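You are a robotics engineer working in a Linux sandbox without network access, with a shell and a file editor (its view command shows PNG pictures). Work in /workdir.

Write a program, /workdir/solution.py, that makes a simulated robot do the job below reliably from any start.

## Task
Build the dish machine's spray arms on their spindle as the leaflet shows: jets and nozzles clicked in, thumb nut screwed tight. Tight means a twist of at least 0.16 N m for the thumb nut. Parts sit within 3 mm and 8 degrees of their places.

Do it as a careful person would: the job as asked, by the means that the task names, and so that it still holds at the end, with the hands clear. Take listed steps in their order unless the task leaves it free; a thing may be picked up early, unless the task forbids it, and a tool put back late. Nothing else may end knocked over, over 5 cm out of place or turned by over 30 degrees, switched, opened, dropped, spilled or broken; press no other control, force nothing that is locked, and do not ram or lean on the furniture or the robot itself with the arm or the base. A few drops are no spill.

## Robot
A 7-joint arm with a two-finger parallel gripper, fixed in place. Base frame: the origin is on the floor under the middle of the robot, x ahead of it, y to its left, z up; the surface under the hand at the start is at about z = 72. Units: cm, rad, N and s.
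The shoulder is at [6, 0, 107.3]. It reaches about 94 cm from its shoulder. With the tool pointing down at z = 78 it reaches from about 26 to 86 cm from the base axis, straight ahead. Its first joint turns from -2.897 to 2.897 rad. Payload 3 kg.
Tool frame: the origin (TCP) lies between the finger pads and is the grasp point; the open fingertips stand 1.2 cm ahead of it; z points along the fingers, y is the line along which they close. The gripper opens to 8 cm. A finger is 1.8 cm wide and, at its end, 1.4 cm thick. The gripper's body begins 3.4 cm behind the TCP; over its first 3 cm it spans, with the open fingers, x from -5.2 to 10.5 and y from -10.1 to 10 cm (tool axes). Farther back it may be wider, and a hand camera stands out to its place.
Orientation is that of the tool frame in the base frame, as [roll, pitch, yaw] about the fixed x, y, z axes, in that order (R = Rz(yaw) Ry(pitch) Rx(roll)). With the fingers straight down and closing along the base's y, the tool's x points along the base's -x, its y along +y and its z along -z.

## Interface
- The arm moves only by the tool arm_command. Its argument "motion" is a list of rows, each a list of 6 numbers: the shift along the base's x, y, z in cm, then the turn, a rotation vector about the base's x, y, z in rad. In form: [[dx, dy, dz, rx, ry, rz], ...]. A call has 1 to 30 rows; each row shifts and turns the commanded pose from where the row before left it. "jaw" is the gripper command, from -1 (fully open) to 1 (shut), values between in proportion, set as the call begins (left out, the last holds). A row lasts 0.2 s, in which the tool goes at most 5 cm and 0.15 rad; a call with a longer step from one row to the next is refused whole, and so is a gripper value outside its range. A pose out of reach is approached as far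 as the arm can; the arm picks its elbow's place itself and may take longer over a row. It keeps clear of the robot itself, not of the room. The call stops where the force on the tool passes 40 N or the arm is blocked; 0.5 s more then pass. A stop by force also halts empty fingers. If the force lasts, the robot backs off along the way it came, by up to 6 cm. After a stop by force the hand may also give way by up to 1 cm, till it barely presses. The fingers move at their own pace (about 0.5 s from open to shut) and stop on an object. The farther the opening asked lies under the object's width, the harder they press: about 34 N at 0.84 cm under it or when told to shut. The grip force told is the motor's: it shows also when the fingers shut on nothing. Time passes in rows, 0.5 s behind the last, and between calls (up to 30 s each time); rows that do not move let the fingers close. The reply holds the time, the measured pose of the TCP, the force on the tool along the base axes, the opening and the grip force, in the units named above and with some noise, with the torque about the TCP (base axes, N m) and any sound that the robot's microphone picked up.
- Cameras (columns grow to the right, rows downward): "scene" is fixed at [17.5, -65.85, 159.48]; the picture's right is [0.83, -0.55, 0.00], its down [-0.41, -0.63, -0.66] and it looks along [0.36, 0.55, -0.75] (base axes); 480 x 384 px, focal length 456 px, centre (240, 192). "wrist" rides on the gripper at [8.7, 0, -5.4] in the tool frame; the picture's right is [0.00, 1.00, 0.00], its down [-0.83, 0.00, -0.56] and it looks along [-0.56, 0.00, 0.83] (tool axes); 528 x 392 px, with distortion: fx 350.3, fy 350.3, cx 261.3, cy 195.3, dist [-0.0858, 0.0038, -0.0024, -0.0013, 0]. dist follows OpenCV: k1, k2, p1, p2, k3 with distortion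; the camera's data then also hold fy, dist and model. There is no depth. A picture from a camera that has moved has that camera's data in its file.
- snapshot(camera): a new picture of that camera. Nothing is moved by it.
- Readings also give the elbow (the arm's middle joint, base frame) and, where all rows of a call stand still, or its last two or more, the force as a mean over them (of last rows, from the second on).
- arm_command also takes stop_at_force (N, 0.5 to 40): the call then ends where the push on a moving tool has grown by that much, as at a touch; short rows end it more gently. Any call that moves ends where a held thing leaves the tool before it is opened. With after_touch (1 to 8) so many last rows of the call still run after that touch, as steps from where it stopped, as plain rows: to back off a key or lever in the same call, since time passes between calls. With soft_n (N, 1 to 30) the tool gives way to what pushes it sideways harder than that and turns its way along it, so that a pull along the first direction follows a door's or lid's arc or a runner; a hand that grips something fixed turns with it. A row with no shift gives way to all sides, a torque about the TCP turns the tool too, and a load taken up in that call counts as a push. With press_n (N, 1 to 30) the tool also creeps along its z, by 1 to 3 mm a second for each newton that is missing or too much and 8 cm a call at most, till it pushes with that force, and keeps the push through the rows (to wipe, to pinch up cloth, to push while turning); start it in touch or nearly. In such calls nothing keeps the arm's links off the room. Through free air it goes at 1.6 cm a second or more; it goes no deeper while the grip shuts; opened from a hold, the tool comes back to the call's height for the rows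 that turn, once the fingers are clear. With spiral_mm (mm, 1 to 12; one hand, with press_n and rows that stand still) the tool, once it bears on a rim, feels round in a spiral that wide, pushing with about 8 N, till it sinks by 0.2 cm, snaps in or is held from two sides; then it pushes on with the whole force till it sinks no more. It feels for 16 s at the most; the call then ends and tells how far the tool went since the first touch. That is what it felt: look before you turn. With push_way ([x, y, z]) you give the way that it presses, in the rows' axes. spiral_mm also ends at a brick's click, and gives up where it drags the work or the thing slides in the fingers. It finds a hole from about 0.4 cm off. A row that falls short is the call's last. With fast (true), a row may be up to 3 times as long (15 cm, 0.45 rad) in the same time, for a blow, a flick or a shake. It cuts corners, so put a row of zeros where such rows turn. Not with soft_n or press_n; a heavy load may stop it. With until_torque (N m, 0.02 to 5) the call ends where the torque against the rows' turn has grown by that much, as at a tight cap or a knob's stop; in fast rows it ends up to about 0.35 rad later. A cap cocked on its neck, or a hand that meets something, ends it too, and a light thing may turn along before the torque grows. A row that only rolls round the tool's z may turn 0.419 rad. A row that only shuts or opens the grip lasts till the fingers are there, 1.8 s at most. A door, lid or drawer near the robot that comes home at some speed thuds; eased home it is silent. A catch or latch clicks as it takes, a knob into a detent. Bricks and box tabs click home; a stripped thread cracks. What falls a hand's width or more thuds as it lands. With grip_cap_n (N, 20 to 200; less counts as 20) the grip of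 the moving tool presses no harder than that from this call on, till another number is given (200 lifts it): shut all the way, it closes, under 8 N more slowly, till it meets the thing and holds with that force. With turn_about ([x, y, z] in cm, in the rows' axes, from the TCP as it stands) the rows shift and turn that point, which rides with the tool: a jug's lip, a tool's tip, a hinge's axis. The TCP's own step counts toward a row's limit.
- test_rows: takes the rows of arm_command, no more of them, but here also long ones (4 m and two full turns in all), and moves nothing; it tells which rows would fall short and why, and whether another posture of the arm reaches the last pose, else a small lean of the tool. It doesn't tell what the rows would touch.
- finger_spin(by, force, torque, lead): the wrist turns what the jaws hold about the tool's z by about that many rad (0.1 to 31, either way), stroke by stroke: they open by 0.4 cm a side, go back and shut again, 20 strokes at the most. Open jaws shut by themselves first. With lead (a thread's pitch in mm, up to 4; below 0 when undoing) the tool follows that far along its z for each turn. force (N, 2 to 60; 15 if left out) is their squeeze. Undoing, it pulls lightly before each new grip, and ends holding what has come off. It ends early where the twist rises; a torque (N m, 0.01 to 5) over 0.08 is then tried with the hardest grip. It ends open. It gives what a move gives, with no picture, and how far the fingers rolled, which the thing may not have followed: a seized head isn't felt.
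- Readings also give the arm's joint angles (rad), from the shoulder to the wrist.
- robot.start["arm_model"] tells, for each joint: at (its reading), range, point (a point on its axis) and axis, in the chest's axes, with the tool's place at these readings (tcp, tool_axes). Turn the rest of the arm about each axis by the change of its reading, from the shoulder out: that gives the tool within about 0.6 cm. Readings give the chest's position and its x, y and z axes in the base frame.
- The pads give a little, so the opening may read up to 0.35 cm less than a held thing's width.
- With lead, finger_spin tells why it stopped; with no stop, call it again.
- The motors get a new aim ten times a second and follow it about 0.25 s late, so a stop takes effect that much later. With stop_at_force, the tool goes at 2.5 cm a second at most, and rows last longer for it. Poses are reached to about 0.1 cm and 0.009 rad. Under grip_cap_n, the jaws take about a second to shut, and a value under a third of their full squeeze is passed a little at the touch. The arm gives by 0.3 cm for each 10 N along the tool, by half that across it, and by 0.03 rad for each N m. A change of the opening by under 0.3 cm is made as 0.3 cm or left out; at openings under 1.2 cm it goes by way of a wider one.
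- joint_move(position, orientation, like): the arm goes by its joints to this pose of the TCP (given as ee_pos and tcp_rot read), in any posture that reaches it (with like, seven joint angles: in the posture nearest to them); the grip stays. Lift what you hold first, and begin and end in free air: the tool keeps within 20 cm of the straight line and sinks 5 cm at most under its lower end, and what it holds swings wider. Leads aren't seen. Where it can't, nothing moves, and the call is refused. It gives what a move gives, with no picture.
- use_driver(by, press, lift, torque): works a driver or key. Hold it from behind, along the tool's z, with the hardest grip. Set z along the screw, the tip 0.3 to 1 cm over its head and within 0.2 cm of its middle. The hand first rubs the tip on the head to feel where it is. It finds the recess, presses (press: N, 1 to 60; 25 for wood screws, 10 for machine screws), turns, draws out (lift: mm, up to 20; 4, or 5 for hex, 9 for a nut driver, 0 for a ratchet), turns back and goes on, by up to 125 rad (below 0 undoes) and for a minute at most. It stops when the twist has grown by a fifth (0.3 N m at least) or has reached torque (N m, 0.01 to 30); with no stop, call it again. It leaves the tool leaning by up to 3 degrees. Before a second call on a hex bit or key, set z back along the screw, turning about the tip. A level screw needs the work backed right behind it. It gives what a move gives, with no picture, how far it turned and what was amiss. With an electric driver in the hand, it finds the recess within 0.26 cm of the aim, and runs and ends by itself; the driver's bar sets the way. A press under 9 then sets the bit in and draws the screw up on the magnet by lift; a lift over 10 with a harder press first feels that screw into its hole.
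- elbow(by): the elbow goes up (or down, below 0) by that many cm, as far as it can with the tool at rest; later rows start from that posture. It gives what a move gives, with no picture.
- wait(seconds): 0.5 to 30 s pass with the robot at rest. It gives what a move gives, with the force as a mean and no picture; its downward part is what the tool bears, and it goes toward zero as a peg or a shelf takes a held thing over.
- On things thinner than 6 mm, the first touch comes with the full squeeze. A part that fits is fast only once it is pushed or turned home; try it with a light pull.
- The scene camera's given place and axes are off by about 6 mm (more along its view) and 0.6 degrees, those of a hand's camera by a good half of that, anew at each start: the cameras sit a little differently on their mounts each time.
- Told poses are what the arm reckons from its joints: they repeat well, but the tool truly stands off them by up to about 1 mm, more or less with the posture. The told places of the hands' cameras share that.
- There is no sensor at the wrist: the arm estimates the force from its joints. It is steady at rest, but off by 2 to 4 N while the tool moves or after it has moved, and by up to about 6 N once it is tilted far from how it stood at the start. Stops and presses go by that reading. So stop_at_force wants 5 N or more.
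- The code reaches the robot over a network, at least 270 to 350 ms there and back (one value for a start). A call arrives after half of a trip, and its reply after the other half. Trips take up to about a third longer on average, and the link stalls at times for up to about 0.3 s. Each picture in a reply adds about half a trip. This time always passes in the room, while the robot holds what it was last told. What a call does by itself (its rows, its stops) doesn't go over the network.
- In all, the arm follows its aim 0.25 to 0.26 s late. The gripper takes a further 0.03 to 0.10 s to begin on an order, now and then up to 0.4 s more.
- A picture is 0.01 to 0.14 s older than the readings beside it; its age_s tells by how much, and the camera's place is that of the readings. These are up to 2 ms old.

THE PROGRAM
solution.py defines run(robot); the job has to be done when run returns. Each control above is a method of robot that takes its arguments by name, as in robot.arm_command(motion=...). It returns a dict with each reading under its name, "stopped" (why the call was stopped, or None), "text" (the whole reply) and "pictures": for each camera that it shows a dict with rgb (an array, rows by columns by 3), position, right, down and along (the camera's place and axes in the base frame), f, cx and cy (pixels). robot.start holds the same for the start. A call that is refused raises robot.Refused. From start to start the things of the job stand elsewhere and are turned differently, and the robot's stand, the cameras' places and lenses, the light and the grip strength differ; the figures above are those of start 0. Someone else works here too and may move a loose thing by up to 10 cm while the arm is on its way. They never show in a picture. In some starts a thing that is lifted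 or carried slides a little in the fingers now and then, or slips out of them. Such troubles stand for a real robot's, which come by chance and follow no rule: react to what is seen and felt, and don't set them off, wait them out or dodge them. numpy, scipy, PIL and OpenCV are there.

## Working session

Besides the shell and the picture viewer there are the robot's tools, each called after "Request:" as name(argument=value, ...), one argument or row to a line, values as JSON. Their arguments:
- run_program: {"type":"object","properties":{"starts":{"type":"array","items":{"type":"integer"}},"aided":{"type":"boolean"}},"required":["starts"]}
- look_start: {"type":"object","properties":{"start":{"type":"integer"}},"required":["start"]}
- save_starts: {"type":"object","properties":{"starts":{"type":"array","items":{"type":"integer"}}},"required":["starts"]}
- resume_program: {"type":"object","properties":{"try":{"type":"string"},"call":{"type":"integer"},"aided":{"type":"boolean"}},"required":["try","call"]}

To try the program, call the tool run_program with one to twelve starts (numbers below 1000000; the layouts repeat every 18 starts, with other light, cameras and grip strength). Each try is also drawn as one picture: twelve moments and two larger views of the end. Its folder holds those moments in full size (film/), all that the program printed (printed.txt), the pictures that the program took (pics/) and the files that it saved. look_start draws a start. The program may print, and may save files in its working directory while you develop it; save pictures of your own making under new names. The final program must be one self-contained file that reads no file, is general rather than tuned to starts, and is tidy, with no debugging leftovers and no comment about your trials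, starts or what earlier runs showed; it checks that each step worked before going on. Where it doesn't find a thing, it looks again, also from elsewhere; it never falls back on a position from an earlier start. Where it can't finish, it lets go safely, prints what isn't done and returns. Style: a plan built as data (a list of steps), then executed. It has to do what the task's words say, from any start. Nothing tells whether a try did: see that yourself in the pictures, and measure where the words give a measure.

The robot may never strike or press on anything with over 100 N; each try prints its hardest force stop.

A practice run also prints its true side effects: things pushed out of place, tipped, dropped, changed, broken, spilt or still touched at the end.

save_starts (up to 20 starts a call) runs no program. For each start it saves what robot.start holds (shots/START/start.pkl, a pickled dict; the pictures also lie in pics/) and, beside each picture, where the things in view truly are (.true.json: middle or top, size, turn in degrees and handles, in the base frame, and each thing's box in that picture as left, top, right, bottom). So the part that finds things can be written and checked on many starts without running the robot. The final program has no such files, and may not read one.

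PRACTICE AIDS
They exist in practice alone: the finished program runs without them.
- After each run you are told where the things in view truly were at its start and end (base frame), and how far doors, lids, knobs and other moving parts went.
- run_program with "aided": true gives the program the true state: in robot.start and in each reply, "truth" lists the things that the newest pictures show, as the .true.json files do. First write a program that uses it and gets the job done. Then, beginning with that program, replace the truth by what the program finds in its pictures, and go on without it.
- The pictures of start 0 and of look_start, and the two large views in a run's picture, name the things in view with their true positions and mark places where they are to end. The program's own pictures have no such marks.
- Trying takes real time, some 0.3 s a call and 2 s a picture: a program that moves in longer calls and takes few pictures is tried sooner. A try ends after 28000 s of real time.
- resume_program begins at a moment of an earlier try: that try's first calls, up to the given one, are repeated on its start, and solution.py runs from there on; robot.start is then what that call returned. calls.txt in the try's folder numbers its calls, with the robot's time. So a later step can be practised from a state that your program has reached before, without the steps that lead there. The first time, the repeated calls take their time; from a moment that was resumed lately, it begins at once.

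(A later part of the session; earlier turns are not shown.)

```bash
cd /workdir && cat src/f_job.py
```

```text
# --------------------------------------------------------------------- job

# Places of the hand for looking over the table: (distance, bearing from the middle of the work).
SWEEPS = [[(48, -27), (48, 0), (48, 27), (68, 24), (68, 0), (68, -24)],
          [(66, -48), (44, -54), (36, -18), (36, 18), (44, 54), (66, 48), (76, 14), (76, -14)]]
HOSTS = {"red jet": "wash arm", "blue jet": "wash arm", "nozzle": "rinse arm"}
# The kinds of part that are fetched while one arm, or both, stand on the spindle.
LATER = {"red jet": 1, "blue jet": 1, "spacer": 1, "rinse arm": 1, "nozzle": 2, "washer": 2, "nut": 2}
FEELERS = [0 * X] + [0.14 * level(k * 60 * DEG) for k in (0, 3, 1, 4, 2, 5)]
DITHER = (0, 0, 0.08, -0.08, 0, 0.15, -0.15)
WIGGLE, ENTERED = 0.12, 0.08
LEAD_MM, TIGHT_NM = 1.25, 0.24


class Job:
    """The steps of the work. Each checks its result and raises Hitch if it has to be tried again."""

    def __init__(self, robot):
        self.hand, self.world = Hand(robot), World()
        self.planner = Planner(self.hand, self.world)
        scene = robot.start["pictures"]["scene"]
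        eye, along = np.array(scene["position"]), np.array(scene["along"])
        self.ahead = bearing(eye + along * (TABLE - eye[2]) / along[2])
        self.held = self.standing = None
        self.top = TABLE + BOSS
        self.heading = 0.0
        self.ghosts = []
        self.searches = self.misses = 0

    @property
    def axis(self):
        return self.world.one("spindle").at[:3, 3]

    def on_spindle(self, height, heading=0.0):
        return pose((*self.axis[:2], height), spin(Z * heading))

    def to_come(self, kind):
        """The arms that are not on the spindle yet but will be when a part of this kind is fetched."""
        return self.ghosts[len(self.world.arms()):LATER.get(kind, 0)]

    def move(self, goal):
        if self.held:
            self.hand.travel(goal, self.planner.obstacles(self.held.part), (self.held.part.shape, self.held.hold))
        else:
            self.hand.travel(goal, self.planner.obstacles() if self.world.all("leaflet") else None)

    # Looking

    def views_from(self, tools):
        """Pictures from those of the poses that the hand can get to."""
        views = []
        for tool in tools:
            with contextlib.suppress(Hitch):
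                self.move(tool)
                self.hand.open(OPEN)
                views.append(self.hand.look())
        return views

    def views_of(self, points, distance):
        self.free_hand()
        views = []
        for point in points:
            tool = self.planner.viewpoint(point, distance, views)
            views += self.views_from([] if tool is None else [tool])
        return views

    def sweep(self, places):
        """Pictures from high over the table; each search has them from a little elsewhere."""
        self.free_hand()
        aside = 9 * math.sin(2.4 * self.searches)
        headings = [self.ahead + (degrees + aside) * DEG for _, degrees in places]
        return self.views_from([pose(reach * level(heading) + Z * (TABLE + 32), hand_axes(heading, -15 * DEG))
                                for (reach, _), heading in zip(places, headings)])

    def survey(self):
        """Finds the camera's true place on the hand, the table and all things on it."""
        world, eye = self.world, self.hand.eye
        if not len(world.bare):
            views = self.sweep(SWEEPS[0])
            if not views:
                raise Hitch("the hand does not get over the table")
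            calibrate(eye, views)
            for view in views:
                view.layers.clear()
            world.map_table(views)
            world.read(views, small=False)
            true_up(eye, views, [thing for thing in world.things if thing.kind != "leaflet"])
            world.read(views)
        self.search()

    def search(self):
        """Looks for what is missing: where it was last seen, round there, then all over the table."""
        world, last = self.world, self.world.last_seen
        rounds = [] if last is None else [[last, last], [last + 15 * level(k * math.pi / 2) for k in range(4)]]
        for points in rounds:
            if world.missing():
                self._read(self.views_of(points, 33))
        for places in SWEEPS:
            if world.missing():
                self.searches += 1
                self._read(self.sweep(places))
        if world.missing():
            raise Hitch("not found: " + ", ".join(world.missing()))

    def _read(self, views):
        if views:
            self.world.map_table(views)
            if self.world.arms():
                self.world.follow_arms(views)
            self.world.read(views)

    def study(self, part):
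        """Looks at a loose part closely from several sides."""
        self.recognise(part, self.views_of([part.middle] * 3, 20 if part.small else 28))
        part.studied = True

    def recognise(self, part, views):
        if not self.world.recognise(part, views):
            self.world.lose(part, part.middle)
            raise Hitch(f"the {part.kind} is not where it was")

    def measure_spindle(self):
        """Finds the spindle's axis exactly, and from its bolts the heading that the wash arm is to have."""
        spindle = self.world.one("spindle")
        views = self.views_of([self.axis + 5 * Z] * 2, 24)
        views = [view.without([thing for thing in self.world.things if thing.small]) for view in views]
        spindle.at = fit(views, SPINDLE, spindle.at, [0.5, 0.5, 0.02, 1e-3, 1e-3, 1e-3], FINE)
        if edge_score(views, SPINDLE, spindle.at) < 0.4:
            raise Hitch("the spindle does not show clearly")
        upright = bearing(self.world.one("leaflet").at[:3, 1])
        self.heading = max(upright + np.arange(-44, 45) * DEG,
                           key=lambda heading: edge_score(views, BOLTS, self.on_spindle(TABLE, heading)))
        spindle.at = self.on_spindle(TABLE, self.heading)

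    # Taking and laying down

    def plan_grip(self, part, to_fit, near=None):
        grip = to_fit and self.planner.grip(part, True, near=near)
        return grip or self.planner.grip(part, False, near=near)

    def uncover(self, part):
        """Moves another part away, or turns the arms, so that the fingers can get at a part."""
        world, planner = self.world, self.planner
        for other in sorted(world.things, key=lambda other: norm(other.middle - part.middle))[1:7]:
            if (other.shape.band and not other.fitted and planner.grip(part, False, without=[other])
                    and planner.grip(other, False)):
                self.take(other, to_fit=False)
                return self.lay()
        arms, across = world.arms(), bearing(part.middle - self.axis) + math.pi / 2
        settings = itertools.product(*[[arm.heading, *(across + np.array([0, 25, -25, 50, -50]) * DEG)]
                                       for arm in arms])
        for headings in settings:
            with world.supposing([(arm, self.on_spindle(arm.rest, heading)) for arm, heading in zip(arms, headings)]):
                grip = planner.grip(part, False)
            if grip:
                return self.set_arms(headings, 6 * DEG)

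    def take(self, part, to_fit=True):
        """Picks a part up: so that it can be fitted if that is asked and possible, else just to move it."""
        hand = self.hand
        grip = self.plan_grip(part, to_fit)
        if not part.studied and (grip is None or grip.cost > 4 or part.shape is NUT):
            self.study(part)
            grip = self.plan_grip(part, to_fit)
        if grip is None:
            part.studied = False
            self.uncover(part)
            grip = self.plan_grip(part, to_fit)
        views = []
        for lift in (10, 3.5, 3.5, 3.5):
            if grip is None:
                raise Hitch(f"there is no way to grip the {part.kind}")
            hand.open(min(grip.opening, hand.opening))
            self.move(shifted(grip.tool, Z * lift))
            hand.open(grip.opening)
            views.append(hand.look())
            self.world.follow_arms(views[-1:])
            self.recognise(part, views)
            before, grip = grip.tool, self.plan_grip(part, to_fit, grip.tool)
            if grip and lift < 5 and norm(turn_between(before, grip.tool)) < 0.3:
                break
        else:
            raise Hitch(f"no grip on the {part.kind} holds good on a closer look")
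        self.close_on(grip)
        hand.rise(5, 1.0)
        self.look_at_hold()

    def close_on(self, grip):
        hand, part = self.hand, grip.part
        hand.open(grip.opening)
        hand.line(shifted(grip.tool, Z * 3))
        hand.aim = hand.measured
        if not hand.feel(grip.tool, 8) and hand.measured[2, 3] > grip.tool[2, 3] + 0.25:
            part.studied = False
            raise Hitch(f"the fingers met something on their way to the {part.kind}")
        hand.open(0)
        if not 0.6 * min(grip.width, part.shape.width) < hand.gap < grip.width + 0.4:
            hand.open(grip.opening)
            part.studied = False
            raise Hitch(f"the fingers did not close on the {part.kind} as they should")
        grip.hold = shifted(grip.hold, apply(inv(hand.measured), grip.tool[:3, 3]) * (1, 0, 1))
        self.held, self.misses = grip, 0

    def check_hold(self):
        if self.hand.gap < 0.2:
            part, self.held = self.held.part, None
            self.world.lose(part, self.hand.measured[:3, 3])
            raise Hitch(f"the {part.kind} has slipped out of the fingers")

    def look_at_hold(self):
        """Measures how the part lies in the fingers now; gives the picture and the part as it shows there."""
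        view = self.hand.look()
        self.check_hold()
        held = self.held
        held.part.score, held.hold = fit_held(view, held.part.shape, held.hold)
        return view, Thing(held.part.kind, view.tool @ held.hold)

    def holds_well(self):
        """Whether the held part lies in the fingers so that it can be fitted."""
        shape, hold = self.held.part.shape, self.held.hold
        return (abs(hold[1, 2]) < 0.1 and abs(self.hand.gap - shape.width) < 0.45 and self.misses < 4
                and fitting_cost(shape, hold, lenient=0.2)[0] < np.inf)

    def let_go(self, play=1.2):
        self.hand.open(max(self.held.width, self.hand.gap) + play)
        self.held = None

    def lay(self):
        """Lays the held part on a bare place of the table, from where it is easy to fit."""
        hand, held = self.hand, self.held
        part, extra = held.part, self.to_come(held.part.kind)
        tool = self.planner.spot(held, extra)
        tool = self.planner.spot(held, extra, choosy=False) if tool is None else tool
        if tool is None:
            raise Hitch(f"there is no place to lay the {part.kind}")
        self.move(shifted(tool, Z * 4))
        self.look_at_hold()
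        tool = pose((*tool[:2, 3], 0), spin(Z * bearing(np.cross(tool[:3, 1], Z)))) @ laying(part.shape, held.hold)[1]
        hand.line(shifted(tool, Z * 2))
        hand.feel(tool, 6, 0.2)
        self.check_hold()
        part.at, part.studied = at_rest(part.shape, hand.measured @ held.hold), False
        self.let_go()
        hand.rise(6)

    def free_hand(self):
        if self.held:
            self.lay()

    def fetch(self, kind):
        """Gets a part of a kind into the hand so that it can be fitted, by way of the table if need be."""
        for _ in range(5):
            if self.held and self.held.part.kind == kind and self.holds_well():
                return self.held
            self.free_hand()
            if not self.world.loose(kind):
                self.search()
            self.take(min(self.world.loose(kind), key=lambda part: norm(part.middle - self.hand.aim[:3, 3])))
        raise Hitch(f"the {kind} does not come to lie so that it can be fitted")

    def make_room(self):
        """Picks the headings at which the arms are filled, and moves the parts away that they would cover."""
        world = self.world
        self.ghosts = self.ghosts or self.planner.working_arms()
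        for kind in LATER:
            for _ in range(3 * KINDS[kind][2]):
                self.free_hand()
                self.search()
                covered = [part for part in world.loose(kind) if norm((part.middle - self.axis)[:2]) < 32
                           and self.planner.grip(part, True, self.to_come(kind)) is None]
                if not covered:
                    break
                self.take(min(covered, key=lambda part: norm(part.middle - self.hand.aim[:3, 3])), to_fit=False)
        self.free_hand()

    # Turning the arms

    def set_arms(self, headings, within):
        """Turns the fitted arms, the lower one first, till they stand at these headings."""
        arms = self.world.arms()
        for _ in range(8):
            self.world.follow_arms(self.views_of([self.axis + 8 * Z], 32))
            turns = [(arm, wrap(heading - arm.heading, math.pi)) for arm, heading in zip(arms, headings)]
            turns = [(arm, turn) for arm, turn in turns if abs(turn) > within]
            if not turns:
                return
            options = [(arm, angle) for arm, turn in turns
                       for angle in (turn, turn - math.copysign(math.pi, turn), turn / 2)]
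            for arm, angle in options + [(arms[-1], math.pi / 4), (arms[-1], -math.pi / 4)]:
                way = self.planner.turning(arm, angle)
                if way:
                    self.turn(arm, angle, way)
                    break
        raise Hitch("the arms do not come to their headings")

    def turn(self, arm, angle, way):
        hand, bar = self.hand, arm.shape.bar
        hand.open(bar + 1.6)
        self.move(shifted(way[0], 5 * Z))
        if not hand.feel(way[0], 8):
            raise Hitch(f"the fingers met something on their way to the {arm.kind}")
        hand.open(bar + 0.3)
        hand.glide(way[1:] + way[-1:] * 3)
        hand.open(bar + 1.6)
        self.world.place(arm, arm.at @ pose(axes=spin(Z * angle)))
        hand.rise(8)

    def cross_arms(self):
        """Turns the arms to the headings that the leaflet shows."""
        self.set_arms([self.heading, self.heading + math.pi / 2], 3 * DEG)

    # Fitting

    def over_tip(self, spins=ROUND, heading=0.0):
        """Brings the held part just over the spindle's tip; gives the pose at which it meets the tip."""
        hand, held, spindle = self.hand, self.held, self.world.one("spindle")
        seat = self.on_spindle(TABLE + TIP - 0.5, heading)
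        tool = self.planner.threading(held, seat, spins)
        tool = self.planner.threading(held, seat) if tool is None else tool
        if tool is None:
            self.lay()
            raise Hitch(f"the {held.part.kind} can't be brought over the spindle as it is held")
        self.move(shifted(tool, Z * 2.7))
        view, shown = self.look_at_hold()
        if not self.holds_well():
            raise Hitch(f"the {held.part.kind} has slid in the fingers")
        views = [view.without([shown] + self.world.fitted())]
        at = fit(views, SPINDLE, spindle.at, [0.03, 0.03, 0.02, 1e-3, 1e-3, 1e-3], FINE[1:])
        tool = aligned(tool, held.hold, shifted(at, Z * TIP))
        hand.line(shifted(tool, Z * 1.2), 1.0)
        hand.creep(shifted(tool, Z * 0.5))
        hand.aim = hand.measured
        return tool

    def feel_in(self, tool, depth, enough):
        """Lowers the held part by depth, feeling round where it catches; False unless it sinks by enough."""
        hand = self.hand
        for aside in FEELERS:
            start = shifted(tool, aside)
            if aside.any():
                hand.creep(shifted(start, Z * min(0.3, hand.measured[2, 3] + 0.25 - tool[2, 3])))
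            hand.feel(shifted(start, -depth * Z), 8, 0.2)
            self.check_hold()
            if hand.measured[2, 3] < tool[2, 3] - enough:
                return True
        return False

    def thread(self, kind):
        """Slips a ring or an arm over the spindle and lets it down onto the stack."""
        hand, world = self.hand, self.world
        held = self.fetch(kind)
        part = held.part
        ghosts = [ghost for ghost in self.ghosts if ghost.kind == kind]
        tool = self.over_tip((0, math.pi), ghosts[0].heading) if ghosts else self.over_tip()
        obstacles = self.planner.obstacles(part)
        depth = TABLE + TIP - self.top
        depth = next((down - 0.1 for down in np.arange(1.6, depth, 0.1)
                      if obstacles.body(shifted(tool, -down * Z)) < 0.3
                      or obstacles.fingers(shifted(tool, -down * Z), held.width + 1) < 0.05), depth)
        if not self.feel_in(tool, depth, min(depth - 0.25, TIP - SHOULDER + 0.5)):
            hand.line(shifted(tool, 1.5 * Z))
            self.misses += 2
            raise Hitch(f"the {kind} caught on the spindle")
        seat = self.on_spindle(self.top, bearing((hand.measured @ held.hold)[:3, 0]))
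        self.let_go()
        part.at, part.rest, part.fitted = seat, self.top, True
        hand.line(shifted(tool, 3 * Z))
        hand.open(OPEN)
        if not self.sits(part, [hand.look()]) and not self.sits(part, self.views_of([part.middle] * 2, 20)):
            world.lose(part, self.axis)
            raise Hitch(f"the {kind} does not show in its place")
        self.top += part.shape.high[2]

    def sits(self, part, views):
        """Whether the pictures show a fitted part in its place."""
        self.world.follow_arms(views)
        above = [thing for thing in self.world.fitted() if thing.at[2, 3] > part.at[2, 3] + 0.1]
        views = [view.without(above) for view in views]
        at = fit(views, part.shape, part.at, [0.1, 0.1, 0.15, 0.03, 0.03, 0.02], FINE)
        part.score = agreement(views, part.shape, at, part.colour)
        return part.score > 0.33 and norm((at - part.at)[:3, 3]) < 0.3

    def plug(self, kind, reach):
        """Clicks a jet or a nozzle into the socket at this reach along its arm."""
        world = self.world
        arm = world.one(HOSTS[kind])
        if self.standing is None:
            self.set_in(kind, arm, reach)
        part = self.standing
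        if "snap" not in self.hand.heard:
            self.press_home(part, reach)
        part.at, self.standing = arm.at @ pose((reach, 0, arm.shape.seat)), None

    def set_in(self, kind, arm, reach):
        """Sets a part's stem into a socket, pushes as hard as the grip allows, and lets go."""
        hand, world = self.hand, self.world
        if self.planner.reaches(arm, reach) == np.inf:
            self.set_arms([ghost.heading for ghost in self.ghosts], 4 * DEG)
        part = self.fetch(kind).part
        stem = -part.shape.low[2]
        tool = self.over_socket(arm, reach)
        resting, pushed = arm.at, world.stance(arm, arm.heading, np.sign(reach))
        socket = pose((reach, 0, arm.shape.seat))
        sink = ((resting - pushed) @ socket)[2, 3]
        hand.heard = ""
        way = [shifted(tool, WIGGLE * math.sin(k * math.pi / 3) * level(arm.heading) - down * Z)
               for k, down in enumerate(np.arange(0, sink + 0.2, 0.05))]
        hand.follow(way, stop_at_force=14)
        hand.feel(shifted(tool, -Z * (sink + stem + 0.4)), 8, 0.1)
        self.check_hold()
        depth = (tool - hand.measured)[2, 3] - sink
        self.depth = depth
        if "snap" not in hand.heard and ENTERED < depth < stem - 0.1:
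            hand.press(stem - depth + 0.75, 20)
            self.check_hold()
        elif "snap" not in hand.heard:
            hand.aim = hand.measured
            hand.line(shifted(hand.aim, Z * (tool[2, 3] + 1.0 - hand.aim[2, 3])), 0.3)
            self.misses += 1
            raise Hitch(f"the {kind} missed its socket")
        hand.aim = hand.measured
        hand.line(nudged(hand.aim, np.r_[Z * sink, 0, 0, 0]), 0.15)
        self.let_go(0.8)
        part.host, part.fitted, self.standing = arm, True, part
        part.at = arm.at @ shifted(socket, Z * (0 if "snap" in hand.heard else 0.4))
        hand.line(shifted(tool, Z * 2.2), 0.5)

    def press_home(self, part, reach):
        """Takes the cone of a part that stands in a socket between the fingertips, rights it and presses it in."""
        hand, world, arm = self.hand, self.world, part.host
        top = crown(part.shape)
        for up in (4.0, 1.2):
            tool = self.planner.pressing(part, reach)
            if tool is None:
                raise Hitch(f"the fingers have no room to press on the {part.kind}")
            self.move(shifted(tool, Z * up))
            hand.open(0.72 * part.shape.width)
            self.look_at_stem(part, reach)
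        tool = pose(apply(part.at, top - 0.97 * Z) + 0.97 * Z, tool[:3, :3])
        for up in (0.6, 0.35):
            hand.creep(shifted(tool, Z * up))
        hand.line(shifted(tool, -0.12 * Z), 0.1)
        for force in (6, 26, 26, 32):
            upright = world.stance(arm, arm.heading, np.sign(reach)) @ pose((reach, 0, arm.shape.seat + 0.4))
            hand.line(shifted(hand.aim, apply(upright - part.at, Z * part.shape.high[2]) * (1, 1, 0)), 0.08)
            if force < 10:
                hand.feel(shifted(hand.aim, -2.0 * Z), force, 0.1)
            else:
                hand.press(2.0, force)
            if "snap" in hand.heard:
                break
            self.look_at_stem(part, reach)
        hand.aim = hand.measured
        hand.rise(3, 0.4)
        if "snap" not in hand.heard:
            raise Hitch(f"the {part.kind} did not click in")

    def look_at_stem(self, part, reach):
        views = [self.hand.look()]
        self.world.follow_arms(views)
        if not self.world.follow_stem(part, reach, views):
            self.standing = None
            self.world.lose(part, part.middle)
            raise Hitch(f"the {part.kind} has fallen out of its socket")

    def over_socket(self, arm, reach):
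        """Brings the held part's stem just over a socket; gives the pose at which its end meets the mouth."""
        hand, held, world = self.hand, self.held, self.world
        for up in (5.0, 1.9, 1.9, 1.9):
            found = self.planner.plugging(held, arm, reach)
            if found is None:
                self.lay()
                raise Hitch(f"the socket for the {held.part.kind} is out of reach")
            planned, tool = mouth(arm, reach), found[1]
            self.move(shifted(hovering(tool), Z * (up - 1.9)))
            view, shown = self.look_at_hold()
            world.follow_arms([view], [shown])
            if not self.holds_well():
                raise Hitch(f"the {held.part.kind} has slid in the fingers")
            if up < 2 and norm((mouth(arm, reach) - planned)[:3, 3]) < 0.6:
                break
        views = [view.without([shown] + world.riders(arm))]
        guess = arm.at @ pose((reach, 0, arm.shape.seat))
        seen = fit(views, arm.shape.socket, guess, [0.1, 0.1, 0.002, 1e-3, 1e-3, 5e-3], FINE)
        dither = DITHER[self.misses % len(DITHER)] * unit(tool[:3, 2] * (1, 1, 0))
        target = shifted(mouth(arm, reach), (seen - guess)[:3, 3] + dither)
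        tool = aligned(tool, held.hold @ pose(held.part.shape.low * Z), target)
        hand.line(shifted(tool, Z * 1.0), 1.5)
        for up in (0.6, 0.25):
            hand.creep(shifted(tool, Z * up))
        hand.aim = hand.measured
        return tool

    def screw(self):
        """Starts the nut on the thread and turns it tight."""
        hand = self.hand
        held = self.fetch("nut")
        tool = self.over_tip()
        hand.feel(shifted(tool, -0.6 * Z), 5, 0.08)
        for _ in range(4):
            reply = hand.call("finger_spin", by=31, force=15, torque=TIGHT_NM, lead=LEAD_MM)
            hand.look()
            if reply["stopped"]:
                break
        hand.aim, part = hand.measured, held.part
        hand.opening = None
        self.let_go(2.0)
        part.at, part.fitted = self.on_spindle(self.top), True
        hand.rise(4)
        hand.open(OPEN)
        self.sits(part, [hand.look()])

    def recover(self):
        """Gets the hand clear after a hitch."""
        hand = self.hand
        hand.aim = hand.measured
        with contextlib.suppress(Hitch):
            if self.held:
                self.check_hold()
        with contextlib.suppress(Hitch):
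            if hand.aim[2, 3] < TABLE + 25:
                hand.rise(4)


PLAN = [
    ("find the parts", Job.survey),
    ("measure the spindle", Job.measure_spindle),
    ("clear the space round the spindle", Job.make_room),
    ("bearing on the spindle", Job.thread, "bearing"),
    ("wash arm on the spindle", Job.thread, "wash arm"),
    ("first blue jet in an inner socket", Job.plug, "blue jet", 6.5),
    ("first red jet in an outer socket", Job.plug, "red jet", -12.5),
    ("second red jet in an outer socket", Job.plug, "red jet", 12.5),
    ("second blue jet in an inner socket", Job.plug, "blue jet", -6.5),
    ("spacer on the spindle", Job.thread, "spacer"),
    ("rinse arm on the spindle", Job.thread, "rinse arm"),
    ("first nozzle in the rinse arm", Job.plug, "nozzle", 5.5),
    ("second nozzle in the rinse arm", Job.plug, "nozzle", -11.0),
    ("third nozzle in the rinse arm", Job.plug, "nozzle", 11.0),
    ("fourth nozzle in the rinse arm", Job.plug, "nozzle", -5.5),
    ("washer on the spindle", Job.thread, "washer"),
    ("arms crossed", Job.cross_arms),
    ("thumb nut screwed tight", Job.screw),
    ("arms still crossed", Job.cross_arms),
]
TRIES = 8


def run(robot):
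    job = Job(robot)
    for index, (name, action, *arguments) in enumerate(PLAN):
        for _ in range(TRIES):
            try:
                action(job, *arguments)
                break
            except Hitch as hitch:
                print(f"{name}: {hitch}")
                job.recover()
        else:
            with contextlib.suppress(Hitch):
                job.free_hand()
            print("Not done: " + "; ".join(step[0] for step in PLAN[index:]))
            return
    print("The spray arms are built.")
```

```bash
cd /workdir && cat src/d_arm.py
```

```text
# --------------------------------------------------------------------- arm

class Hitch(Exception):
    """Something did not go as planned; the step can be tried again."""


class Chain:
    """The arm's joints, for many postures at once."""

    def __init__(self, start):
        model, chest = start["arm_model"], np.array(start["chest position"])
        self.rest, (self.low, self.high) = np.array(model["at"]), np.array(model["range"]).T
        self.pivots, self.axes = np.array(model["point"]) + chest, unit(model["axis"])
        left, _, right = np.linalg.svd(np.array(model["tool_axes"]).T)
        self.tool = pose(model["tcp"] + chest, left @ right)
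        self.cross = np.array([np.cross(np.eye(3), axis) for axis in self.axes])

    def forward(self, joints):
        """The tool's poses, and the pivots and axes of the joints."""
        T = np.tile(np.eye(4), (len(joints), 1, 1))
        pivots, axes = [], []
        for turn, pivot, axis, cross in zip((joints - self.rest).T[..., None, None], self.pivots, self.axes, self.cross):
            pivots.append(T[:, :3, :3] @ pivot + T[:, :3, 3])
            axes.append(T[:, :3, :3] @ axis)
            T[:, :3, :3] = T[:, :3, :3] @ (np.eye(3) + np.sin(turn) * cross + (1 - np.cos(turn)) * cross @ cross)
            T[:, :3, 3] = pivots[-1] - T[:, :3, :3] @ pivot
        return T @ self.tool, np.stack(pivots, 1), np.stack(axes, 1)

    def approach(self, goals, joints, rounds, margin=0.0, upright=0.0):
        """Moves the joints towards the goals by the least turns; gives them and what is left to go."""
        low, high = self.low + margin, self.high - margin
        for count in range(rounds + 1):
            tools, pivots, axes = self.forward(joints)
            error = np.c_[(goals[:, :3, 3] - tools[:, :3, 3]) / 40,
                          Rotation.from_matrix(goals[:, :3, :3] @ tools[:, :3, :3].transpose(0, 2, 1)).as_rotvec()]
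            if count == rounds:
                return joints, norm(error, axis=1)
            slopes = np.concatenate([np.cross(axes, tools[:, None, :3, 3] - pivots) / 40, axes], 2)
            wish = -joints * np.eye(7)[2] * upright * (count < rounds - 8)
            error -= np.einsum("nij,ni->nj", slopes, wish)
            free = np.ones(joints.shape)
            for _ in range(2):
                some = slopes * free[..., None]
                pull = np.linalg.solve(some.transpose(0, 2, 1) @ some + 1e-3 * np.eye(6), error[..., None])
                step = (some @ pull)[..., 0] + wish
                free[((joints <= low) & (step < 0)) | ((joints >= high) & (step > 0))] = 0
            joints = np.clip(joints + step * np.minimum(1, 0.35 / (abs(step).max(1, keepdims=True) + 1e-9)), low, high)

    def postures(self, goals, present):
        """The best posture for each pose, and its strain: 0 is easy, infinite is out of reach."""
        goals = np.asarray(goals)
        wrists = goals[:, :3, 3] - 21 * goals[:, :3, 2]
        base = np.arctan2(wrists[:, 1], wrists[:, 0])
        heading = np.arctan2(-goals[:, 0, 1], goals[:, 1, 1])
        seeds = [np.tile(present, (len(goals), 1))]
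        for swing, lap in ((0, 0), (0, 1), (1.9, 0), (-1.9, 0)):
            roll = wrap(base - heading - 0.75 * swing + 0.8) - 0.8
            roll = roll - lap * np.sign(roll + 0.8) * 2 * math.pi
            seeds.append(np.column_stack(np.broadcast_arrays(base, 0.5, 0, 1.8, swing, 1.0, roll)))
        seeds = np.clip(np.concatenate(seeds), self.low, self.high)
        joints, error = self.approach(np.tile(goals, (5, 1, 1)), seeds, 32, margin=0.12, upright=0.3)
        room = np.minimum(joints - self.low, self.high - joints)
        strain = (ramp(room, 0.5, 0.1).sum(1) + 2 * ramp(joints[:, 3], 1.1, 0.6) + 2 * ramp(abs(joints[:, 2]), 0.2, 1.4)
                  + ramp(joints[:, 5], 0.5, 0.1))
        strain = np.where((error < 0.004) & (joints[:, 3] > 0.6) & (abs(joints[:, 2]) < 1.3), strain, np.inf)
        best = (strain + 0.15 * norm(joints - present, axis=1)).reshape(5, -1).argmin(0) * len(goals) + np.arange(len(goals))
        return joints[best], strain[best]


# The gripper's body, the camera and the last links, as boxes in the tool frame or the camera's.
BODY = np.array([((-2.1, -10.2, -6.4), (2.1, 10.2, -3.4)), ((-3.2, -10.2, -10.6), (3.2, 10.2, -6.4)),
                 ((-5.2, -1.8, -8.2), (-2, 1.8, -4.2)), ((2, -1.5, -10), (8.5, 1.5, -6.8)),
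                 ((-4.6, -9, -16), (4.6, 4.6, -10.6)), ((-5.2, -5.2, -29), (5.2, 5.2, -16))])
CAMERA_BODY = np.array([((-1.5, -1.4, -2.7), (1.5, 1.4, 0.1))])
BODY_CORNERS = np.vstack([*corners_of(BODY), apply(MOUNT, corners_of(CAMERA_BODY)[0])])


def box_distance(points, boxes):
    if not len(points):
        return 99.0
    outside = np.maximum(boxes[:, None, 0] - points, points - boxes[:, None, 1])
    worst = outside.max(-1)
    return worst.min() if worst.min() < 0 else norm(np.maximum(outside, 0), axis=-1).min()


class Obstacles:
    """Everything that the hand must keep clear of, as points, besides the table and the wall."""

    PEGS = np.array([(x, y, 2.55) for x in (-4, 4) for y in (-2.8, 2.8)])
    RIB = np.array([(x, y, -0.02) for x in (-0.4, 0.4) for y in np.arange(-2.4, 2.5, 0.4)])

    def __init__(self, things, without=()):
        clouds = [apply(thing.at, thing.shape.skin) for thing in things if thing not in without]
        for rack in (thing for thing in things if thing.kind == "rack"):
            clouds.append(apply(rack.at, self.PEGS))
            clouds += [apply(pose(thing.middle - 0.2 * Z, rack.at[:3, :3]), self.RIB) for thing in things
                       if thing.kind == "washer" and norm(thing.middle - rack.middle) < 9 and not thing.fitted]
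        clouds += [apply(thing.at, BOLTS.skin) for thing in things if thing.kind == "spindle"]
        self.points = np.concatenate(clouds)
        self.tree = cKDTree(self.points)
        self.leaflet = next(thing.at for thing in things if thing.kind == "leaflet")
        self.board = self.points[self.points[:, 2] > TABLE + 3][::4]

    def _room(self, points):
        return min(points[:, 2].min() - TABLE, 17 - apply(inv(self.leaflet), points)[:, 0].max())

    def fingers(self, tool, gap, with_table=True):
        boxes = finger_boxes(gap) + np.outer((0, 1), 0.05 * Z)
        near = self.points[self.tree.query_ball_point(tool[:3, 3], gap / 2 + 6.5)]
        room = box_distance(apply(inv(tool), near), boxes)
        return min(room, self._room(apply(tool, np.vstack(corners_of(boxes))))) if with_table else room

    def body(self, tool):
        corners = apply(tool, BODY_CORNERS)
        near = self.points[((self.points > corners.min(0) - 2) & (self.points < corners.max(0) + 2)).all(1)]
        local = apply(inv(tool), near)
        return min(box_distance(local, BODY), box_distance(apply(inv(MOUNT), local), CAMERA_BODY), self._room(corners))

    def links(self, pivots):
        spine = np.linspace(pivots[3], pivots[5], 8)
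        return min(norm(self.board - spine[:, None], axis=2).min(), self._room(spine)) - 8

    def load(self, shape, T):
        points = apply(T, shape.skin[::2])
        return min(self.tree.query(points, distance_upper_bound=5)[0].min() - 0.3, self._room(points))

    def hand(self, tool, gap, held=None):
        """The least room round the hand and what it holds, given as (shape, pose in the tool)."""
        room = min(self.fingers(tool, gap), self.body(tool))
        return min(room, self.load(held[0], tool @ held[1])) if held else room


YIELD = 0.15


def steps_between(a, b, stride=4.0, swing=0.13):
    shift, turn = b[:3, 3] - a[:3, 3], turn_between(a, b)
    count = max(1, math.ceil(max(norm(shift) / stride, norm(turn) / swing)))
    return [nudged(a, np.r_[shift, turn] * k / count) for k in range(1, count + 1)]


class Hand:
    """Moves the tool. Rows add up on the commanded pose, so that pose is kept here as aim."""

    def __init__(self, robot):
        self.robot, self.reply = robot, robot.start
        self.chain, self.eye = Chain(robot.start), Eye()
        self.aim, self.opening = self.measured, OPEN
        self.heard = ""

    @property
    def measured(self):
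        return pose(self.reply["ee_pos"], Rotation.from_euler("xyz", self.reply["tcp_rot"]).as_matrix())

    @property
    def joints(self):
        return np.array(self.reply["joint angles"])

    @property
    def gap(self):
        return self.reply["finger_gap"]

    def call(self, control, **arguments):
        try:
            self.reply = getattr(self.robot, control)(**arguments)
        except self.robot.Refused as refusal:
            raise Hitch(f"{control} was refused: {refusal}")
        self.heard += "".join(line for line in self.reply["text"].splitlines() if line.startswith("heard"))
        return self.reply

    def rows(self, poses):
        return [np.r_[b[:3, 3] - a[:3, 3], turn_between(a, b)].tolist() for a, b in zip([self.aim] + poses, poses)]

    def follow(self, poses, **options):
        """Runs through the poses, one to a row; False if it was stopped on the way."""
        for first in range(0, len(poses), 30):
            batch = poses[first:first + 30]
            reply = self.call("arm_command", motion=self.rows(batch), **options)
            if reply["stopped"] or "out of reach" in reply["text"]:
                self.aim = self.measured
                return False
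            self.aim = batch[-1]
        return True

    def glide(self, poses):
        """A move through free air, which ends at rest."""
        if not self.follow(poses + poses[-1:] * 2):
            raise Hitch(f"the arm did not get through: {self.reply['stopped'] or 'out of reach'}")
        off = np.r_[self.aim[:3, 3] - self.measured[:3, 3], turn_between(self.measured, self.aim)]
        if norm(off[:3]) > 0.25 or norm(off[3:]) > 0.016:
            goal, self.aim = self.aim, self.measured
            self.follow(steps_between(self.aim, goal) + [goal] * 2)

    def line(self, goal, stride=4.0):
        self.glide(steps_between(self.aim, goal, stride))

    def creep(self, goal):
        """A short move that also makes up for how far the tool stands off its aim."""
        self.aim = self.measured
        self.line(goal, 0.5)

    def rise(self, by, stride=2.0):
        self.line(shifted(self.aim, Z * by), stride)

    def feel(self, goal, force, stride=0.3):
        """Goes straight for the goal; False if the push grew by that force before it."""
        return self.follow(steps_between(self.aim, goal, stride) + [goal], stop_at_force=force)

    def press(self, by, force):
        """Pushes down on what it touches. Under that load the arm yields outwards, so the aim slants inwards."""
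        inward = -unit(self.aim[:3, 3] * (1, 1, 0))
        return self.feel(shifted(self.aim, by * (YIELD * inward - Z)), force, 0.1)

    def open(self, width):
        width = float(np.clip(width, 0, OPEN))
        if width != self.opening:
            self.opening = width
            self.call("arm_command", motion=[[0.0] * 6], jaw=1 - 2 * width / OPEN)

    def look(self):
        picture = self.robot.snapshot(camera="wrist")["pictures"]["wrist"]
        return View(picture, OPEN if self.opening == OPEN else self.gap, self.eye)

    def route(self, goal, posture, obstacles, held):
        """A way to the goal that goes up, across and down, no higher than it has to; None if there is none."""
        start = self.aim
        low = max(start[2, 3], goal[2, 3])
        for height, detour in ((0, 0), (3, 0), (6, 0), (9, 0), (13, 0), (18, 0), (13, 15), (25, 15)):
            if height and low + height > TABLE + 40:
                continue
            up, over = [shifted(end, Z * (low + height - end[2, 3])) for end in (start, goal)]
            across = self._crossing(up, over, posture, detour)
            way = (steps_between(start, up) + [up] if up[2, 3] > start[2, 3] + 0.01 else []) + across
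            way += [over] + steps_between(over, goal) if over[2, 3] > goal[2, 3] + 0.01 else []
            if obstacles is None or self._passes(way, obstacles, held):
                return way
        return None

    def _crossing(self, a, b, posture, detour):
        """Straight from a to b, turning as the joints would on their own shortest way."""
        shares = np.linspace(0, 1, 40)[:, None]
        first = self.chain.approach(a[None], self.joints[None], 10)[0]
        last = self.chain.approach(b[None], posture[None], 10)[0]
        poses = self.chain.forward(first + shares * (last - first))[0]
        slip_a, slip_b = turn_between(poses[0], a), turn_between(poses[-1], b)
        inward = -unit((a + b)[:3, 3] * (1, 1, 0)) * detour
        way, previous = [], a
        for T, (share,) in zip(poses, shares):
            T = pose(a[:3, 3] + share * (b - a)[:3, 3] + inward * math.sin(math.pi * share),
                     spin((1 - share) * slip_a + share * slip_b) @ T[:3, :3])
            if share == 1 or norm((T - previous)[:3, 3]) > 2.8 or norm(turn_between(previous, T)) > 0.09:
                way += steps_between(previous, T, 4.8, 0.145)
                previous = T
        return way

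    def _passes(self, way, obstacles, held):
        """Whether the joints can follow a way, with room that may be scant only near its ends."""
        joints, previous, gap = self.joints[None], self.aim, max(self.gap, 1.0)
        ends = [(end, min(obstacles.hand(end, gap, held), 0.6) - 0.15) for end in (self.aim, way[-1])]
        for T in way:
            for between in steps_between(previous, T, 2.5, 0.1):
                wanted = min(room + 0.15 * norm((between - end)[:2, 3]) + norm(turn_between(end, between))
                             for end, room in ends)
                if obstacles.hand(between, gap, held) < min(wanted, 1.2):
                    return False
            joints, error = self.chain.approach(T[None], joints, 5, margin=0.02)
            if error[0] > 0.02 or obstacles.links(self.chain.forward(joints)[1][0]) < 1:
                return False
            previous = T
        return True

    def travel(self, goal, obstacles, held=None):
        """Goes to a pose by a clear way, and lifts the elbow there if it has sunk."""
        (posture,), (strain,) = self.chain.postures([goal], self.joints)
        if strain == np.inf or (obstacles and obstacles.hand(goal, max(self.gap, 1.0), held) < -0.2):
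            raise Hitch("the hand has no room or no reach where it is to go")
        way = self.route(goal, posture, obstacles, held)
        if way is None:
            self.unwind(goal, posture)
            way = self.route(goal, posture, obstacles, held)
        if way is None:
            raise Hitch("there is no clear way for the hand")
        self.glide(way)
        sunk = self.chain.forward(posture[None])[1][0, 3, 2] - self.reply["elbow"][2]
        if sunk > 2:
            self.call("elbow", by=float(sunk))
            self.creep(goal)

    def unwind(self, goal, posture):
        """Goes high over the table and there, by the joints, into a posture like the one wanted at the goal."""
        self.follow(steps_between(self.aim, shifted(self.aim, Z * max(0, TABLE + 36 - self.aim[2, 3]))))
        if self.measured[2, 3] < TABLE + 24:
            raise Hitch("the hand does not get high enough to change the arm's posture")
        outward = unit(goal[:3, 3] * (1, 1, 0))
        stations = np.array([pose(reach * outward + Z * (TABLE + 36), goal[:3, :3]) for reach in (56, 62, 50, 68, 44)])
        joints, error = self.chain.approach(stations, np.tile(posture, (len(stations), 1)), 30, 0.1, 0.3)
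        best = (error > 0.004).argmin()
        self.call("joint_move", position=stations[best, :3, 3].tolist(), like=joints[best].tolist(),
                  orientation=Rotation.from_matrix(goal[:3, :3]).as_euler("xyz").tolist())
        self.aim = self.measured
```

```bash
cd /workdir && cat src/e_plan.py
```

```text
# ---------------------------------------------------------------- planning

PAD_MIDDLE, PAD_HALF = np.array([0, 0, 0.3]), 0.9
PAD_CORNERS = np.array([(-0.9, 0, 1.2), (0.9, 0, 1.2)])
SIDEWAYS = -75 * DEG
USUAL_HOLD = pose((-1.15, 0, 0.8), hand_axes(0, SIDEWAYS).T)
ROUND = np.arange(0, 360, 7.5) * DEG


@dataclass
class Grip:
    """A part between the pads: the hand's pose that takes it, and the part's pose in the tool."""
    part: Thing
    tool: np.ndarray
    hold: np.ndarray
    width: float
    cost: float = 0.0
    opening: float = OPEN


def hand_pitch(hold):
    """The pitch that the hand has while a part held like this stands upright."""
    return math.atan2(-hold[0, 2], -hold[2, 2])


def upended(shape, T):
    """The same pose of a part that has two like faces, with the other face as its top."""
    return T @ pose(2 * shape.middle, spin(X * math.pi))


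def closings(part, to_fit):
    """The lines along which the fingers may close on a part: (direction, width, points of contact, floor, cost).

    The square ones come first. The others hold less well and only serve to move the part.
    """
    shape, axes = part.shape, part.at[:3, :3]
    band = apply(part.at, np.outer(np.linspace(*shape.band, 9), Z))
    if shape.sockets:
        ways = [axes @ level((side + turn) * DEG) for side in (90, -90) for turn in (0, 14, -14, 27, -27)]
    else:
        first = unit(np.cross(axes[:, 2], Z if abs(axes[2, 2]) < 0.999 else X))
        ways = [spin(axes[:, 2] * turn * DEG) @ first for turn in range(0, 360, 15)]
    found = [(way, shape.width, band, TABLE + 0.1, 0) for way in ways if abs(way[2]) < 0.55]
    if to_fit:
        return found
    if shape.sockets:
        crown = apply(part.at, np.outer(np.linspace(shape.seat + 0.35, shape.high[2], 3), Z))
        return found + [(axes @ level((end + turn) * DEG), shape.width, crown, part.at[2, 3] + shape.seat + 0.02, 2)
                        for end in (0, 180) for turn in (0, 20, -20, 40, -40)]
    skin = apply(part.at, shape.skin)
    for way in (level(bearing(axes[:, 2]) + turn * DEG) for turn in range(0, 360, 15)):
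        spread, slant = skin @ way, abs(way @ axes[:, 2])
        ends = [skin[abs(spread - end) < 0.05].mean(0) for end in (spread.min(), spread.max())]
        if slant > 0.2:
            found.append((way, np.ptp(spread), np.mean(ends, 0)[None], TABLE + 0.1, 1.5 if slant > 0.99 else 4))
    return found


def grips(part, to_fit):
    """The grips on a part that the table allows; with to_fit, only those it can be fitted with."""
    shape, found = part.shape, []
    offsets = np.stack(np.meshgrid(np.arange(-14, 15) * 0.07, [0], np.arange(3, 22) * 0.06), -1).reshape(-1, 3)
    for (way, width, contacts, floor, extra), pitch in itertools.product(closings(part, to_fit),
                                                                         np.arange(-45, 41, 5) * DEG):
        ahead = spin(-way * pitch) @ unit(way * way[2] - Z)
        axes, middle = np.c_[np.cross(way, ahead), way, ahead], contacts.mean(0)
        at = upended(shape, part.at) if shape.two_faced and (axes.T @ part.at[:3, 2]) @ (1, 0, -1) < 0 else part.at
        inset = PAD_HALF - abs(offsets[:, None] + (contacts - middle) @ axes - PAD_MIDDLE).max(-1)
        bite = ramp(inset, 0, 0.5).mean(1)
        height = middle[2] - offsets @ axes[2]
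        lowest = height + (PAD_CORNERS @ axes[2]).min() - (width / 2 + 2.0) * abs(way[2])
        cost = np.where((bite > 0.13) & (lowest > floor), 2.5 * (1 - bite), np.inf)
        cost += extra + 0.3 * abs(offsets[:, 0]) + 3 * abs(way[2]) + 0.5 * pitch ** 2
        if to_fit:
            cost += fitting_cost(shape, pose(axes=axes.T) @ shifted(at, -middle), offsets)
        while np.isfinite(cost).any():
            best = cost.argmin()
            tool = pose(middle - axes @ offsets[best], axes)
            found.append(Grip(part, tool, inv(tool) @ at, width, cost[best]))
            cost[height < height[best] + 0.2] = np.inf
    return found


def fitting_cost(shape, local, offsets=np.zeros((1, 3)), lenient=0.0):
    """How ill a hold suits the fitting of a part, for each offset of the part in the pads."""
    pitch, up = hand_pitch(local), local[:3, 2]
    proud = (PAD_MIDDLE - local[:3, 3] - offsets) @ up - PAD_HALF * abs(up).sum() + lenient
    off = max(0, abs(pitch) - lenient / 2)
    if shape in (JET, NOZZLE):
        cost = 3 * min(abs(pitch - SIDEWAYS) - lenient / 2, off)
        return np.where((proud > 0.1) & (cost < 0.7), cost, np.inf)
    if shape is NUT:
        centred = abs(local[0, 3] + offsets[:, 0]) < 0.04 + lenient
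        return np.where((proud > 0) & centred & (off < 4 * DEG), 8 * off, np.inf)
    if shape.sockets:
        return np.where((proud > 0.3 - 4 * lenient) & (off < 31 * DEG), off + 2 * abs(local[1, 0]), np.inf)
    cost = min(abs(pitch - SIDEWAYS) + 0.3, off) if -92 * DEG - lenient < pitch < 31 * DEG + lenient else np.inf
    return np.where(proud > -0.08 - lenient, cost, np.inf)


def aligned(tool, hold, seat):
    """The tool's pose changed just enough to stand a held part on a seat."""
    part = tool @ hold
    hinge = np.cross(part[:3, 2], seat[:3, 2])
    turn = unit(hinge) * math.atan2(norm(hinge), part[:3, 2] @ seat[:3, 2])
    return nudged(tool, np.r_[seat[:3, 3] - part[:3, 3], turn], part[:3, 3])


def hovering(tool, up=1.9):
    """The hand's pose drawn back from a socket so far that the camera sees the socket over the fingers."""
    return shifted(tool, up * Z - (2.4 + 1.2 * up) * unit(tool[:3, 2] * (1, 1, 0)))


def mouth(arm, reach):
    """The pose of a socket's mouth, leaning as it does when the push tips the arm on the spindle."""
    return pose(apply(arm.at, np.array([reach, 0, arm.shape.seat])), tipped(arm.heading, math.copysign(TIPPING, reach)))


def crown(shape):
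    """Where the TCP stands, in a jet's or nozzle's frame, while the fingertips bear on the cone round its top."""
    return Z * (shape.high[2] + 0.97)


def laying(shape, hold):
    """How to lay a held part on the table so that it is easy to fit next: (cost, hand's pose at heading 0)."""
    if shape in (JET, NOZZLE):
        rests = [(90, 12, 0)]
    elif shape is NUT:
        rests = [(0, 25, 0), (90, 9, 4), (180, 10, 9)]
    else:
        rests = [(0, 25, 0), (180, 25, 0), (90, 9, 2)] if shape.two_faced else [(0, 8, 0)]
    pitches = np.arange(-60, 41, 2) * DEG
    ups = np.c_[-np.sin(pitches), 0 * pitches, -np.cos(pitches)]
    part_low = (apply(hold, shape.skin) @ ups.T).min(0)
    hand_low = np.minimum((PAD_CORNERS @ ups.T).min(0) - 0.08, (BODY_CORNERS @ ups.T).min(0) - 0.25)
    fall, tilts = np.maximum(part_low - hand_low, 0), np.arccos(np.clip(ups @ hold[:3, 2], -1, 1)) / DEG
    cost = np.min([np.where(abs(tilts - tilt) < off, extra + abs(tilts - tilt) / off * 1.5, 14 + abs(tilts - tilt) / 30)
                   for tilt, off, extra in rests], 0) + 3 * fall + 10 * (fall > 0.5) + 0.3 * pitches ** 2
    best = cost.argmin()
    return cost[best], pose(Z * (TABLE + 0.04 + fall[best] - part_low[best]), hand_axes(0, pitches[best]))


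class Planner:
    """Picks poses for the hand that the arm reaches and that keep clear of things."""

    def __init__(self, hand, world):
        self.hand, self.world = hand, world

    def obstacles(self, *without, extra=()):
        return Obstacles(self.world.things + list(extra), without)

    def best(self, tools, costs, check, enough=6):
        """The cheapest of the poses, as (cost, index); check(index) adds to the cost, or is None if ruled out."""
        if not len(tools):
            return None
        joints, strain = self.hand.chain.postures(tools, self.hand.joints)
        costs = np.array(costs) + 0.5 * strain + 0.08 * norm(joints - self.hand.joints, axis=1)
        found = []
        for index in np.argsort(costs)[:np.isfinite(costs).sum()]:
            if len(found) >= enough or (found and costs[index] > min(found)[0]):
                break
            extra = check(index)
            if extra is not None:
                found.append((costs[index] + extra, index))
        return min(found, default=None)

    @staticmethod
    def crowding(obstacles, tool, gap, lifts=(0, 2, 5, 10), spare=0.12):
        """A cost for little room round the hand at a pose and above it; None for too little."""
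        body, fingers = 99, 99
        for lift in lifts:
            body = min(body, obstacles.body(shifted(tool, Z * lift)))
            fingers = min(fingers, obstacles.fingers(shifted(tool, Z * lift), gap, with_table=False))
            if body < 0.2 or fingers < spare:
                return None
        return 1.2 * ramp(body, 1.2, 0.2) + ramp(fingers, 0.5, 0.1)

    def grip(self, part, to_fit, extra=(), without=(), near=None):
        """The best grip on a part, to fit it with or else to lay it elsewhere; None if there is none."""
        obstacles, itself = self.obstacles(part, *without, extra=extra), self.obstacles(*without)
        overhead = Obstacles([thing for thing in self.world.things + list(extra)
                              if thing.fitted or thing.kind == "leaflet"], without)
        if any(overhead.load(part.shape, shifted(part.at, Z * lift)) < 0.1 for lift in np.arange(2.5, 12)):
            return None
        options = grips(part, to_fit)
        for grip in options:
            grip.cost += 0 if to_fit else laying(part.shape, grip.hold)[0]
            grip.cost += 0 if near is None else 2 * norm(turn_between(near, grip.tool))
        options.sort(key=lambda grip: grip.cost)

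        def check(grip):
            for play, cost in ((1.5, 0), (0.7, 0.6)):
                crowding = self.crowding(obstacles, grip.tool, grip.width + play)
                if crowding is not None and itself.body(grip.tool) > 0.2:
                    grip.opening = grip.width + play
                    return crowding + cost
            return None
        for first in range(0, len(options), 600):
            some = options[first:first + 600]
            found = self.best([grip.tool for grip in some], [grip.cost for grip in some],
                              lambda index: check(some[index]), 12)
            if found:
                return some[found[1]]
        return None

    def threading(self, held, seat, spins=ROUND):
        """The best pose of the hand that holds a part at a seat on the spindle; None if there is none."""
        obstacles = self.obstacles(held.part)
        tools = [seat @ pose(axes=spin(Z * turn)) @ inv(held.hold) for turn in spins]

        def check(index):
            if obstacles.load(held.part.shape, shifted(tools[index] @ held.hold, 1.5 * Z)) < 0:
                return None
            return self.crowding(obstacles, tools[index], held.width + 0.8, (0, 2, 5), -0.5)
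        found = self.best(tools, np.zeros(len(tools)), check, 48)
        return found and tools[found[1]]

    def plugging(self, held, arm, reach, extra=(), spins=ROUND):
        """The best pose of the hand that holds a part in a socket, as (cost, pose); None if there is none."""
        obstacles = self.obstacles(held.part, extra=extra)
        below = self.obstacles(held.part, arm, *self.world.riders(arm), extra=[ghost for ghost in extra if ghost is not arm])
        tools = [mouth(arm, reach) @ pose(axes=spin(Z * turn)) @ inv(held.hold) for turn in spins]

        def check(index):
            tool, gap = tools[index], held.width + 0.8
            sunk = shifted(tool, -Z * TIPPING * abs(reach))
            if below.body(sunk) < 0.15 or below.fingers(sunk, gap) < 0.1:
                return None
            if obstacles.hand(hovering(tool), gap, (NOZZLE, held.hold)) < 0.25:
                return None
            return self.crowding(obstacles, shifted(tool, 0.3 * Z), gap, (0, 2, 5), -0.3)
        found = self.best(tools, np.zeros(len(tools)), check, 48)
        return found and (found[0], tools[found[1]])

    def pressing(self, part, reach):
        """The best pose of the hand, fingers down and astride the arm's length, on a part in a socket; or None."""
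        obstacles, turns = self.obstacles(part), np.arange(0, 360, 15) * DEG
        axes = mouth(part.host, reach)[:3, :3]
        tools = [pose(apply(part.at, crown(part.shape)), axes @ hand_axes(turn)) for turn in turns]
        found = self.best(tools, 6 * abs(np.sin(turns)),
                          lambda index: self.crowding(obstacles, tools[index], part.shape.width, (-1, 0, 2, 5), -0.3))
        return found and tools[found[1]]

    def reaches(self, arm, reach, extra=()):
        """What it costs to fill a socket with a part that is held as usual."""
        found = self.plugging(Grip(None, None, USUAL_HOLD, JET.width), arm, reach, extra, ROUND[::2])
        return found[0] if found else np.inf

    def working_arms(self):
        """The two arms as they will stand on the spindle, turned so that all their sockets are in reach."""
        axis, options = self.world.one("spindle").at[:3, 3], []
        for slant in (45, -45, 30, -30, 60, -60):
            heading = bearing(axis) + slant * DEG
            arms = [Thing(kind, pose(axis + Z * height, spin(Z * (heading + turn))), fitted=True)
                    for kind, height, turn in (("wash arm", 4.5, 0), ("rinse arm", 9.1, math.pi / 2))]
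            options.append((sum(min(10, self.reaches(arm, reach, arms[:count + 1]))
                                for count, arm in enumerate(arms) for reach in arm.shape.sockets), arms))
        return min(options, key=FIRST)[1]

    def spot(self, held, extra, choosy=True):
        """A pose of the hand that lays a held part on a bare place; if choosy, one from where it is easy to fit."""
        part, shape, hold = held.part, held.part.shape, held.hold
        laid, obstacles, spots = laying(shape, hold)[1], self.obstacles(part), self.world.bare[::3]
        room = obstacles.tree.query(np.c_[spots, np.full(len(spots), TABLE + 0.5)])[0] - min(shape.reach, 4)
        out = norm(spots, axis=1)
        costs = (0.04 * norm(spots - self.hand.aim[:2, 3], axis=1) + 0.06 * abs(out - 58) + 2 * ramp(out, 48, 38)
                 + 3 * ramp(room, 8, 2) + 3 * ramp(norm(spots - self.world.one("spindle").at[:2, 3], axis=1), 29, 18))
        tried = []
        for spot in spots[room > 2][np.argsort(costs[room > 2])]:
            if len(tried) > 50:
                break
            if not self.world.on_table(spot, 9) or any(norm(spot - other) < 4 for other in tried):
                continue
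            tried.append(spot)
            tools = [pose((*spot, 0), spin(Z * heading)) @ laid for heading in np.arange(0, 360, 30) * DEG]

            def check(index):
                tool = tools[index]
                later = at_rest(shape, tool @ hold)
                ends = apply(later, np.array([shape.low, shape.high]))
                if (obstacles.tree.query(apply(later, shape.skin[::2]))[0].min() < (2 if part.small else 3.5)
                        or not all(self.world.on_table(end, 4) for end in ends)):
                    return None
                crowding = self.crowding(obstacles, tool, held.width + 1.2, (0, 4))
                return None if crowding is None or (choosy and not self._can_go_on(part, later, extra)) else crowding
            found = self.best(tools, [(tool @ hold)[:2, 2] @ unit(spot) for tool in tools], check, 1)
            if found:
                return tools[found[1]]
        return None

    def _can_go_on(self, part, later, extra):
        with self.world.supposing([(part, later)]):
            return self.grip(part, part.shape is not NUT or tilt_of(later) < 0.1, extra) is not None

    def viewpoint(self, point, distance, earlier=()):
        """A pose of the hand from which the camera sees a point, from another side than the earlier pictures."""
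        obstacles, tools, costs, rays = self.obstacles(), [], [], []
        used = [unit(point - view.camera[:3, 3]) for view in earlier]
        for heading, pitch in itertools.product(np.arange(0, 360, 30) * DEG, np.arange(-30, 31, 10) * DEG):
            axes = hand_axes(heading + bearing(point), pitch)
            ray = axes @ MOUNT[:3, :3] @ unit((0, -0.12, 1))
            rays.append(ray)
            tools.append(pose(point - ray * distance - axes @ MOUNT[:3, 3], axes))
            costs.append(2 * abs(math.acos(-ray[2]) - 0.5) + 0.25 * norm(turn_between(self.hand.aim, tools[-1]))
                         + 3 * sum(ramp(norm(ray - other), 0.7, 0) for other in used))

        def check(index):
            if obstacles.hand(tools[index], OPEN) < 1.5:
                return None
            sight = point - np.outer(np.arange(3, distance), rays[index])
            return 3 * ramp(obstacles.tree.query(sight)[0].min(), 1.5, 0.5)
        found = self.best(tools, costs, check, 4)
        return found and tools[found[1]]

    def turning(self, arm, angle):
        """The poses of the hand that, astride a fitted arm, turn it by an angle; None if there are none."""
        obstacles, shape = self.obstacles(arm, *self.world.riders(arm)), arm.shape
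        turns = np.linspace(0, angle, 2 + int(abs(angle) / (3 * DEG)))
        spots = (np.mean(np.abs(shape.sockets)), shape.high[0] - 1.4)
        ways = [[arm.at @ pose(axes=spin(Z * turn)) @ pose((end * reach, 0, 1.6), hand_axes(heading, pitch * DEG))
                 for turn in turns]
                for pitch in (0, -20, 20) for end in (1, -1) for reach in spots for heading in (0, math.pi)]

        def check(index):
            way = ways[index]
            if self.obstacles().body(way[0]) < 0.3:
                return None
            costs = [self.crowding(obstacles, tool, shape.bar + 1.6) for tool in way[::3] + way[-1:]]
            if None in costs:
                return None
            joints, strain = self.hand.chain.postures(way[:1], self.hand.joints)
            for tool in way:
                joints, error = self.hand.chain.approach(tool[None], joints, 6, margin=0.08)
                if error[0] > 0.005 or joints[0, 3] < 0.6:
                    return None
            return max(costs)
        found = self.best([way[0] for way in ways], np.arange(len(ways)) // 8 * 0.3, check, 6)
        return found and ways[found[1]]
```

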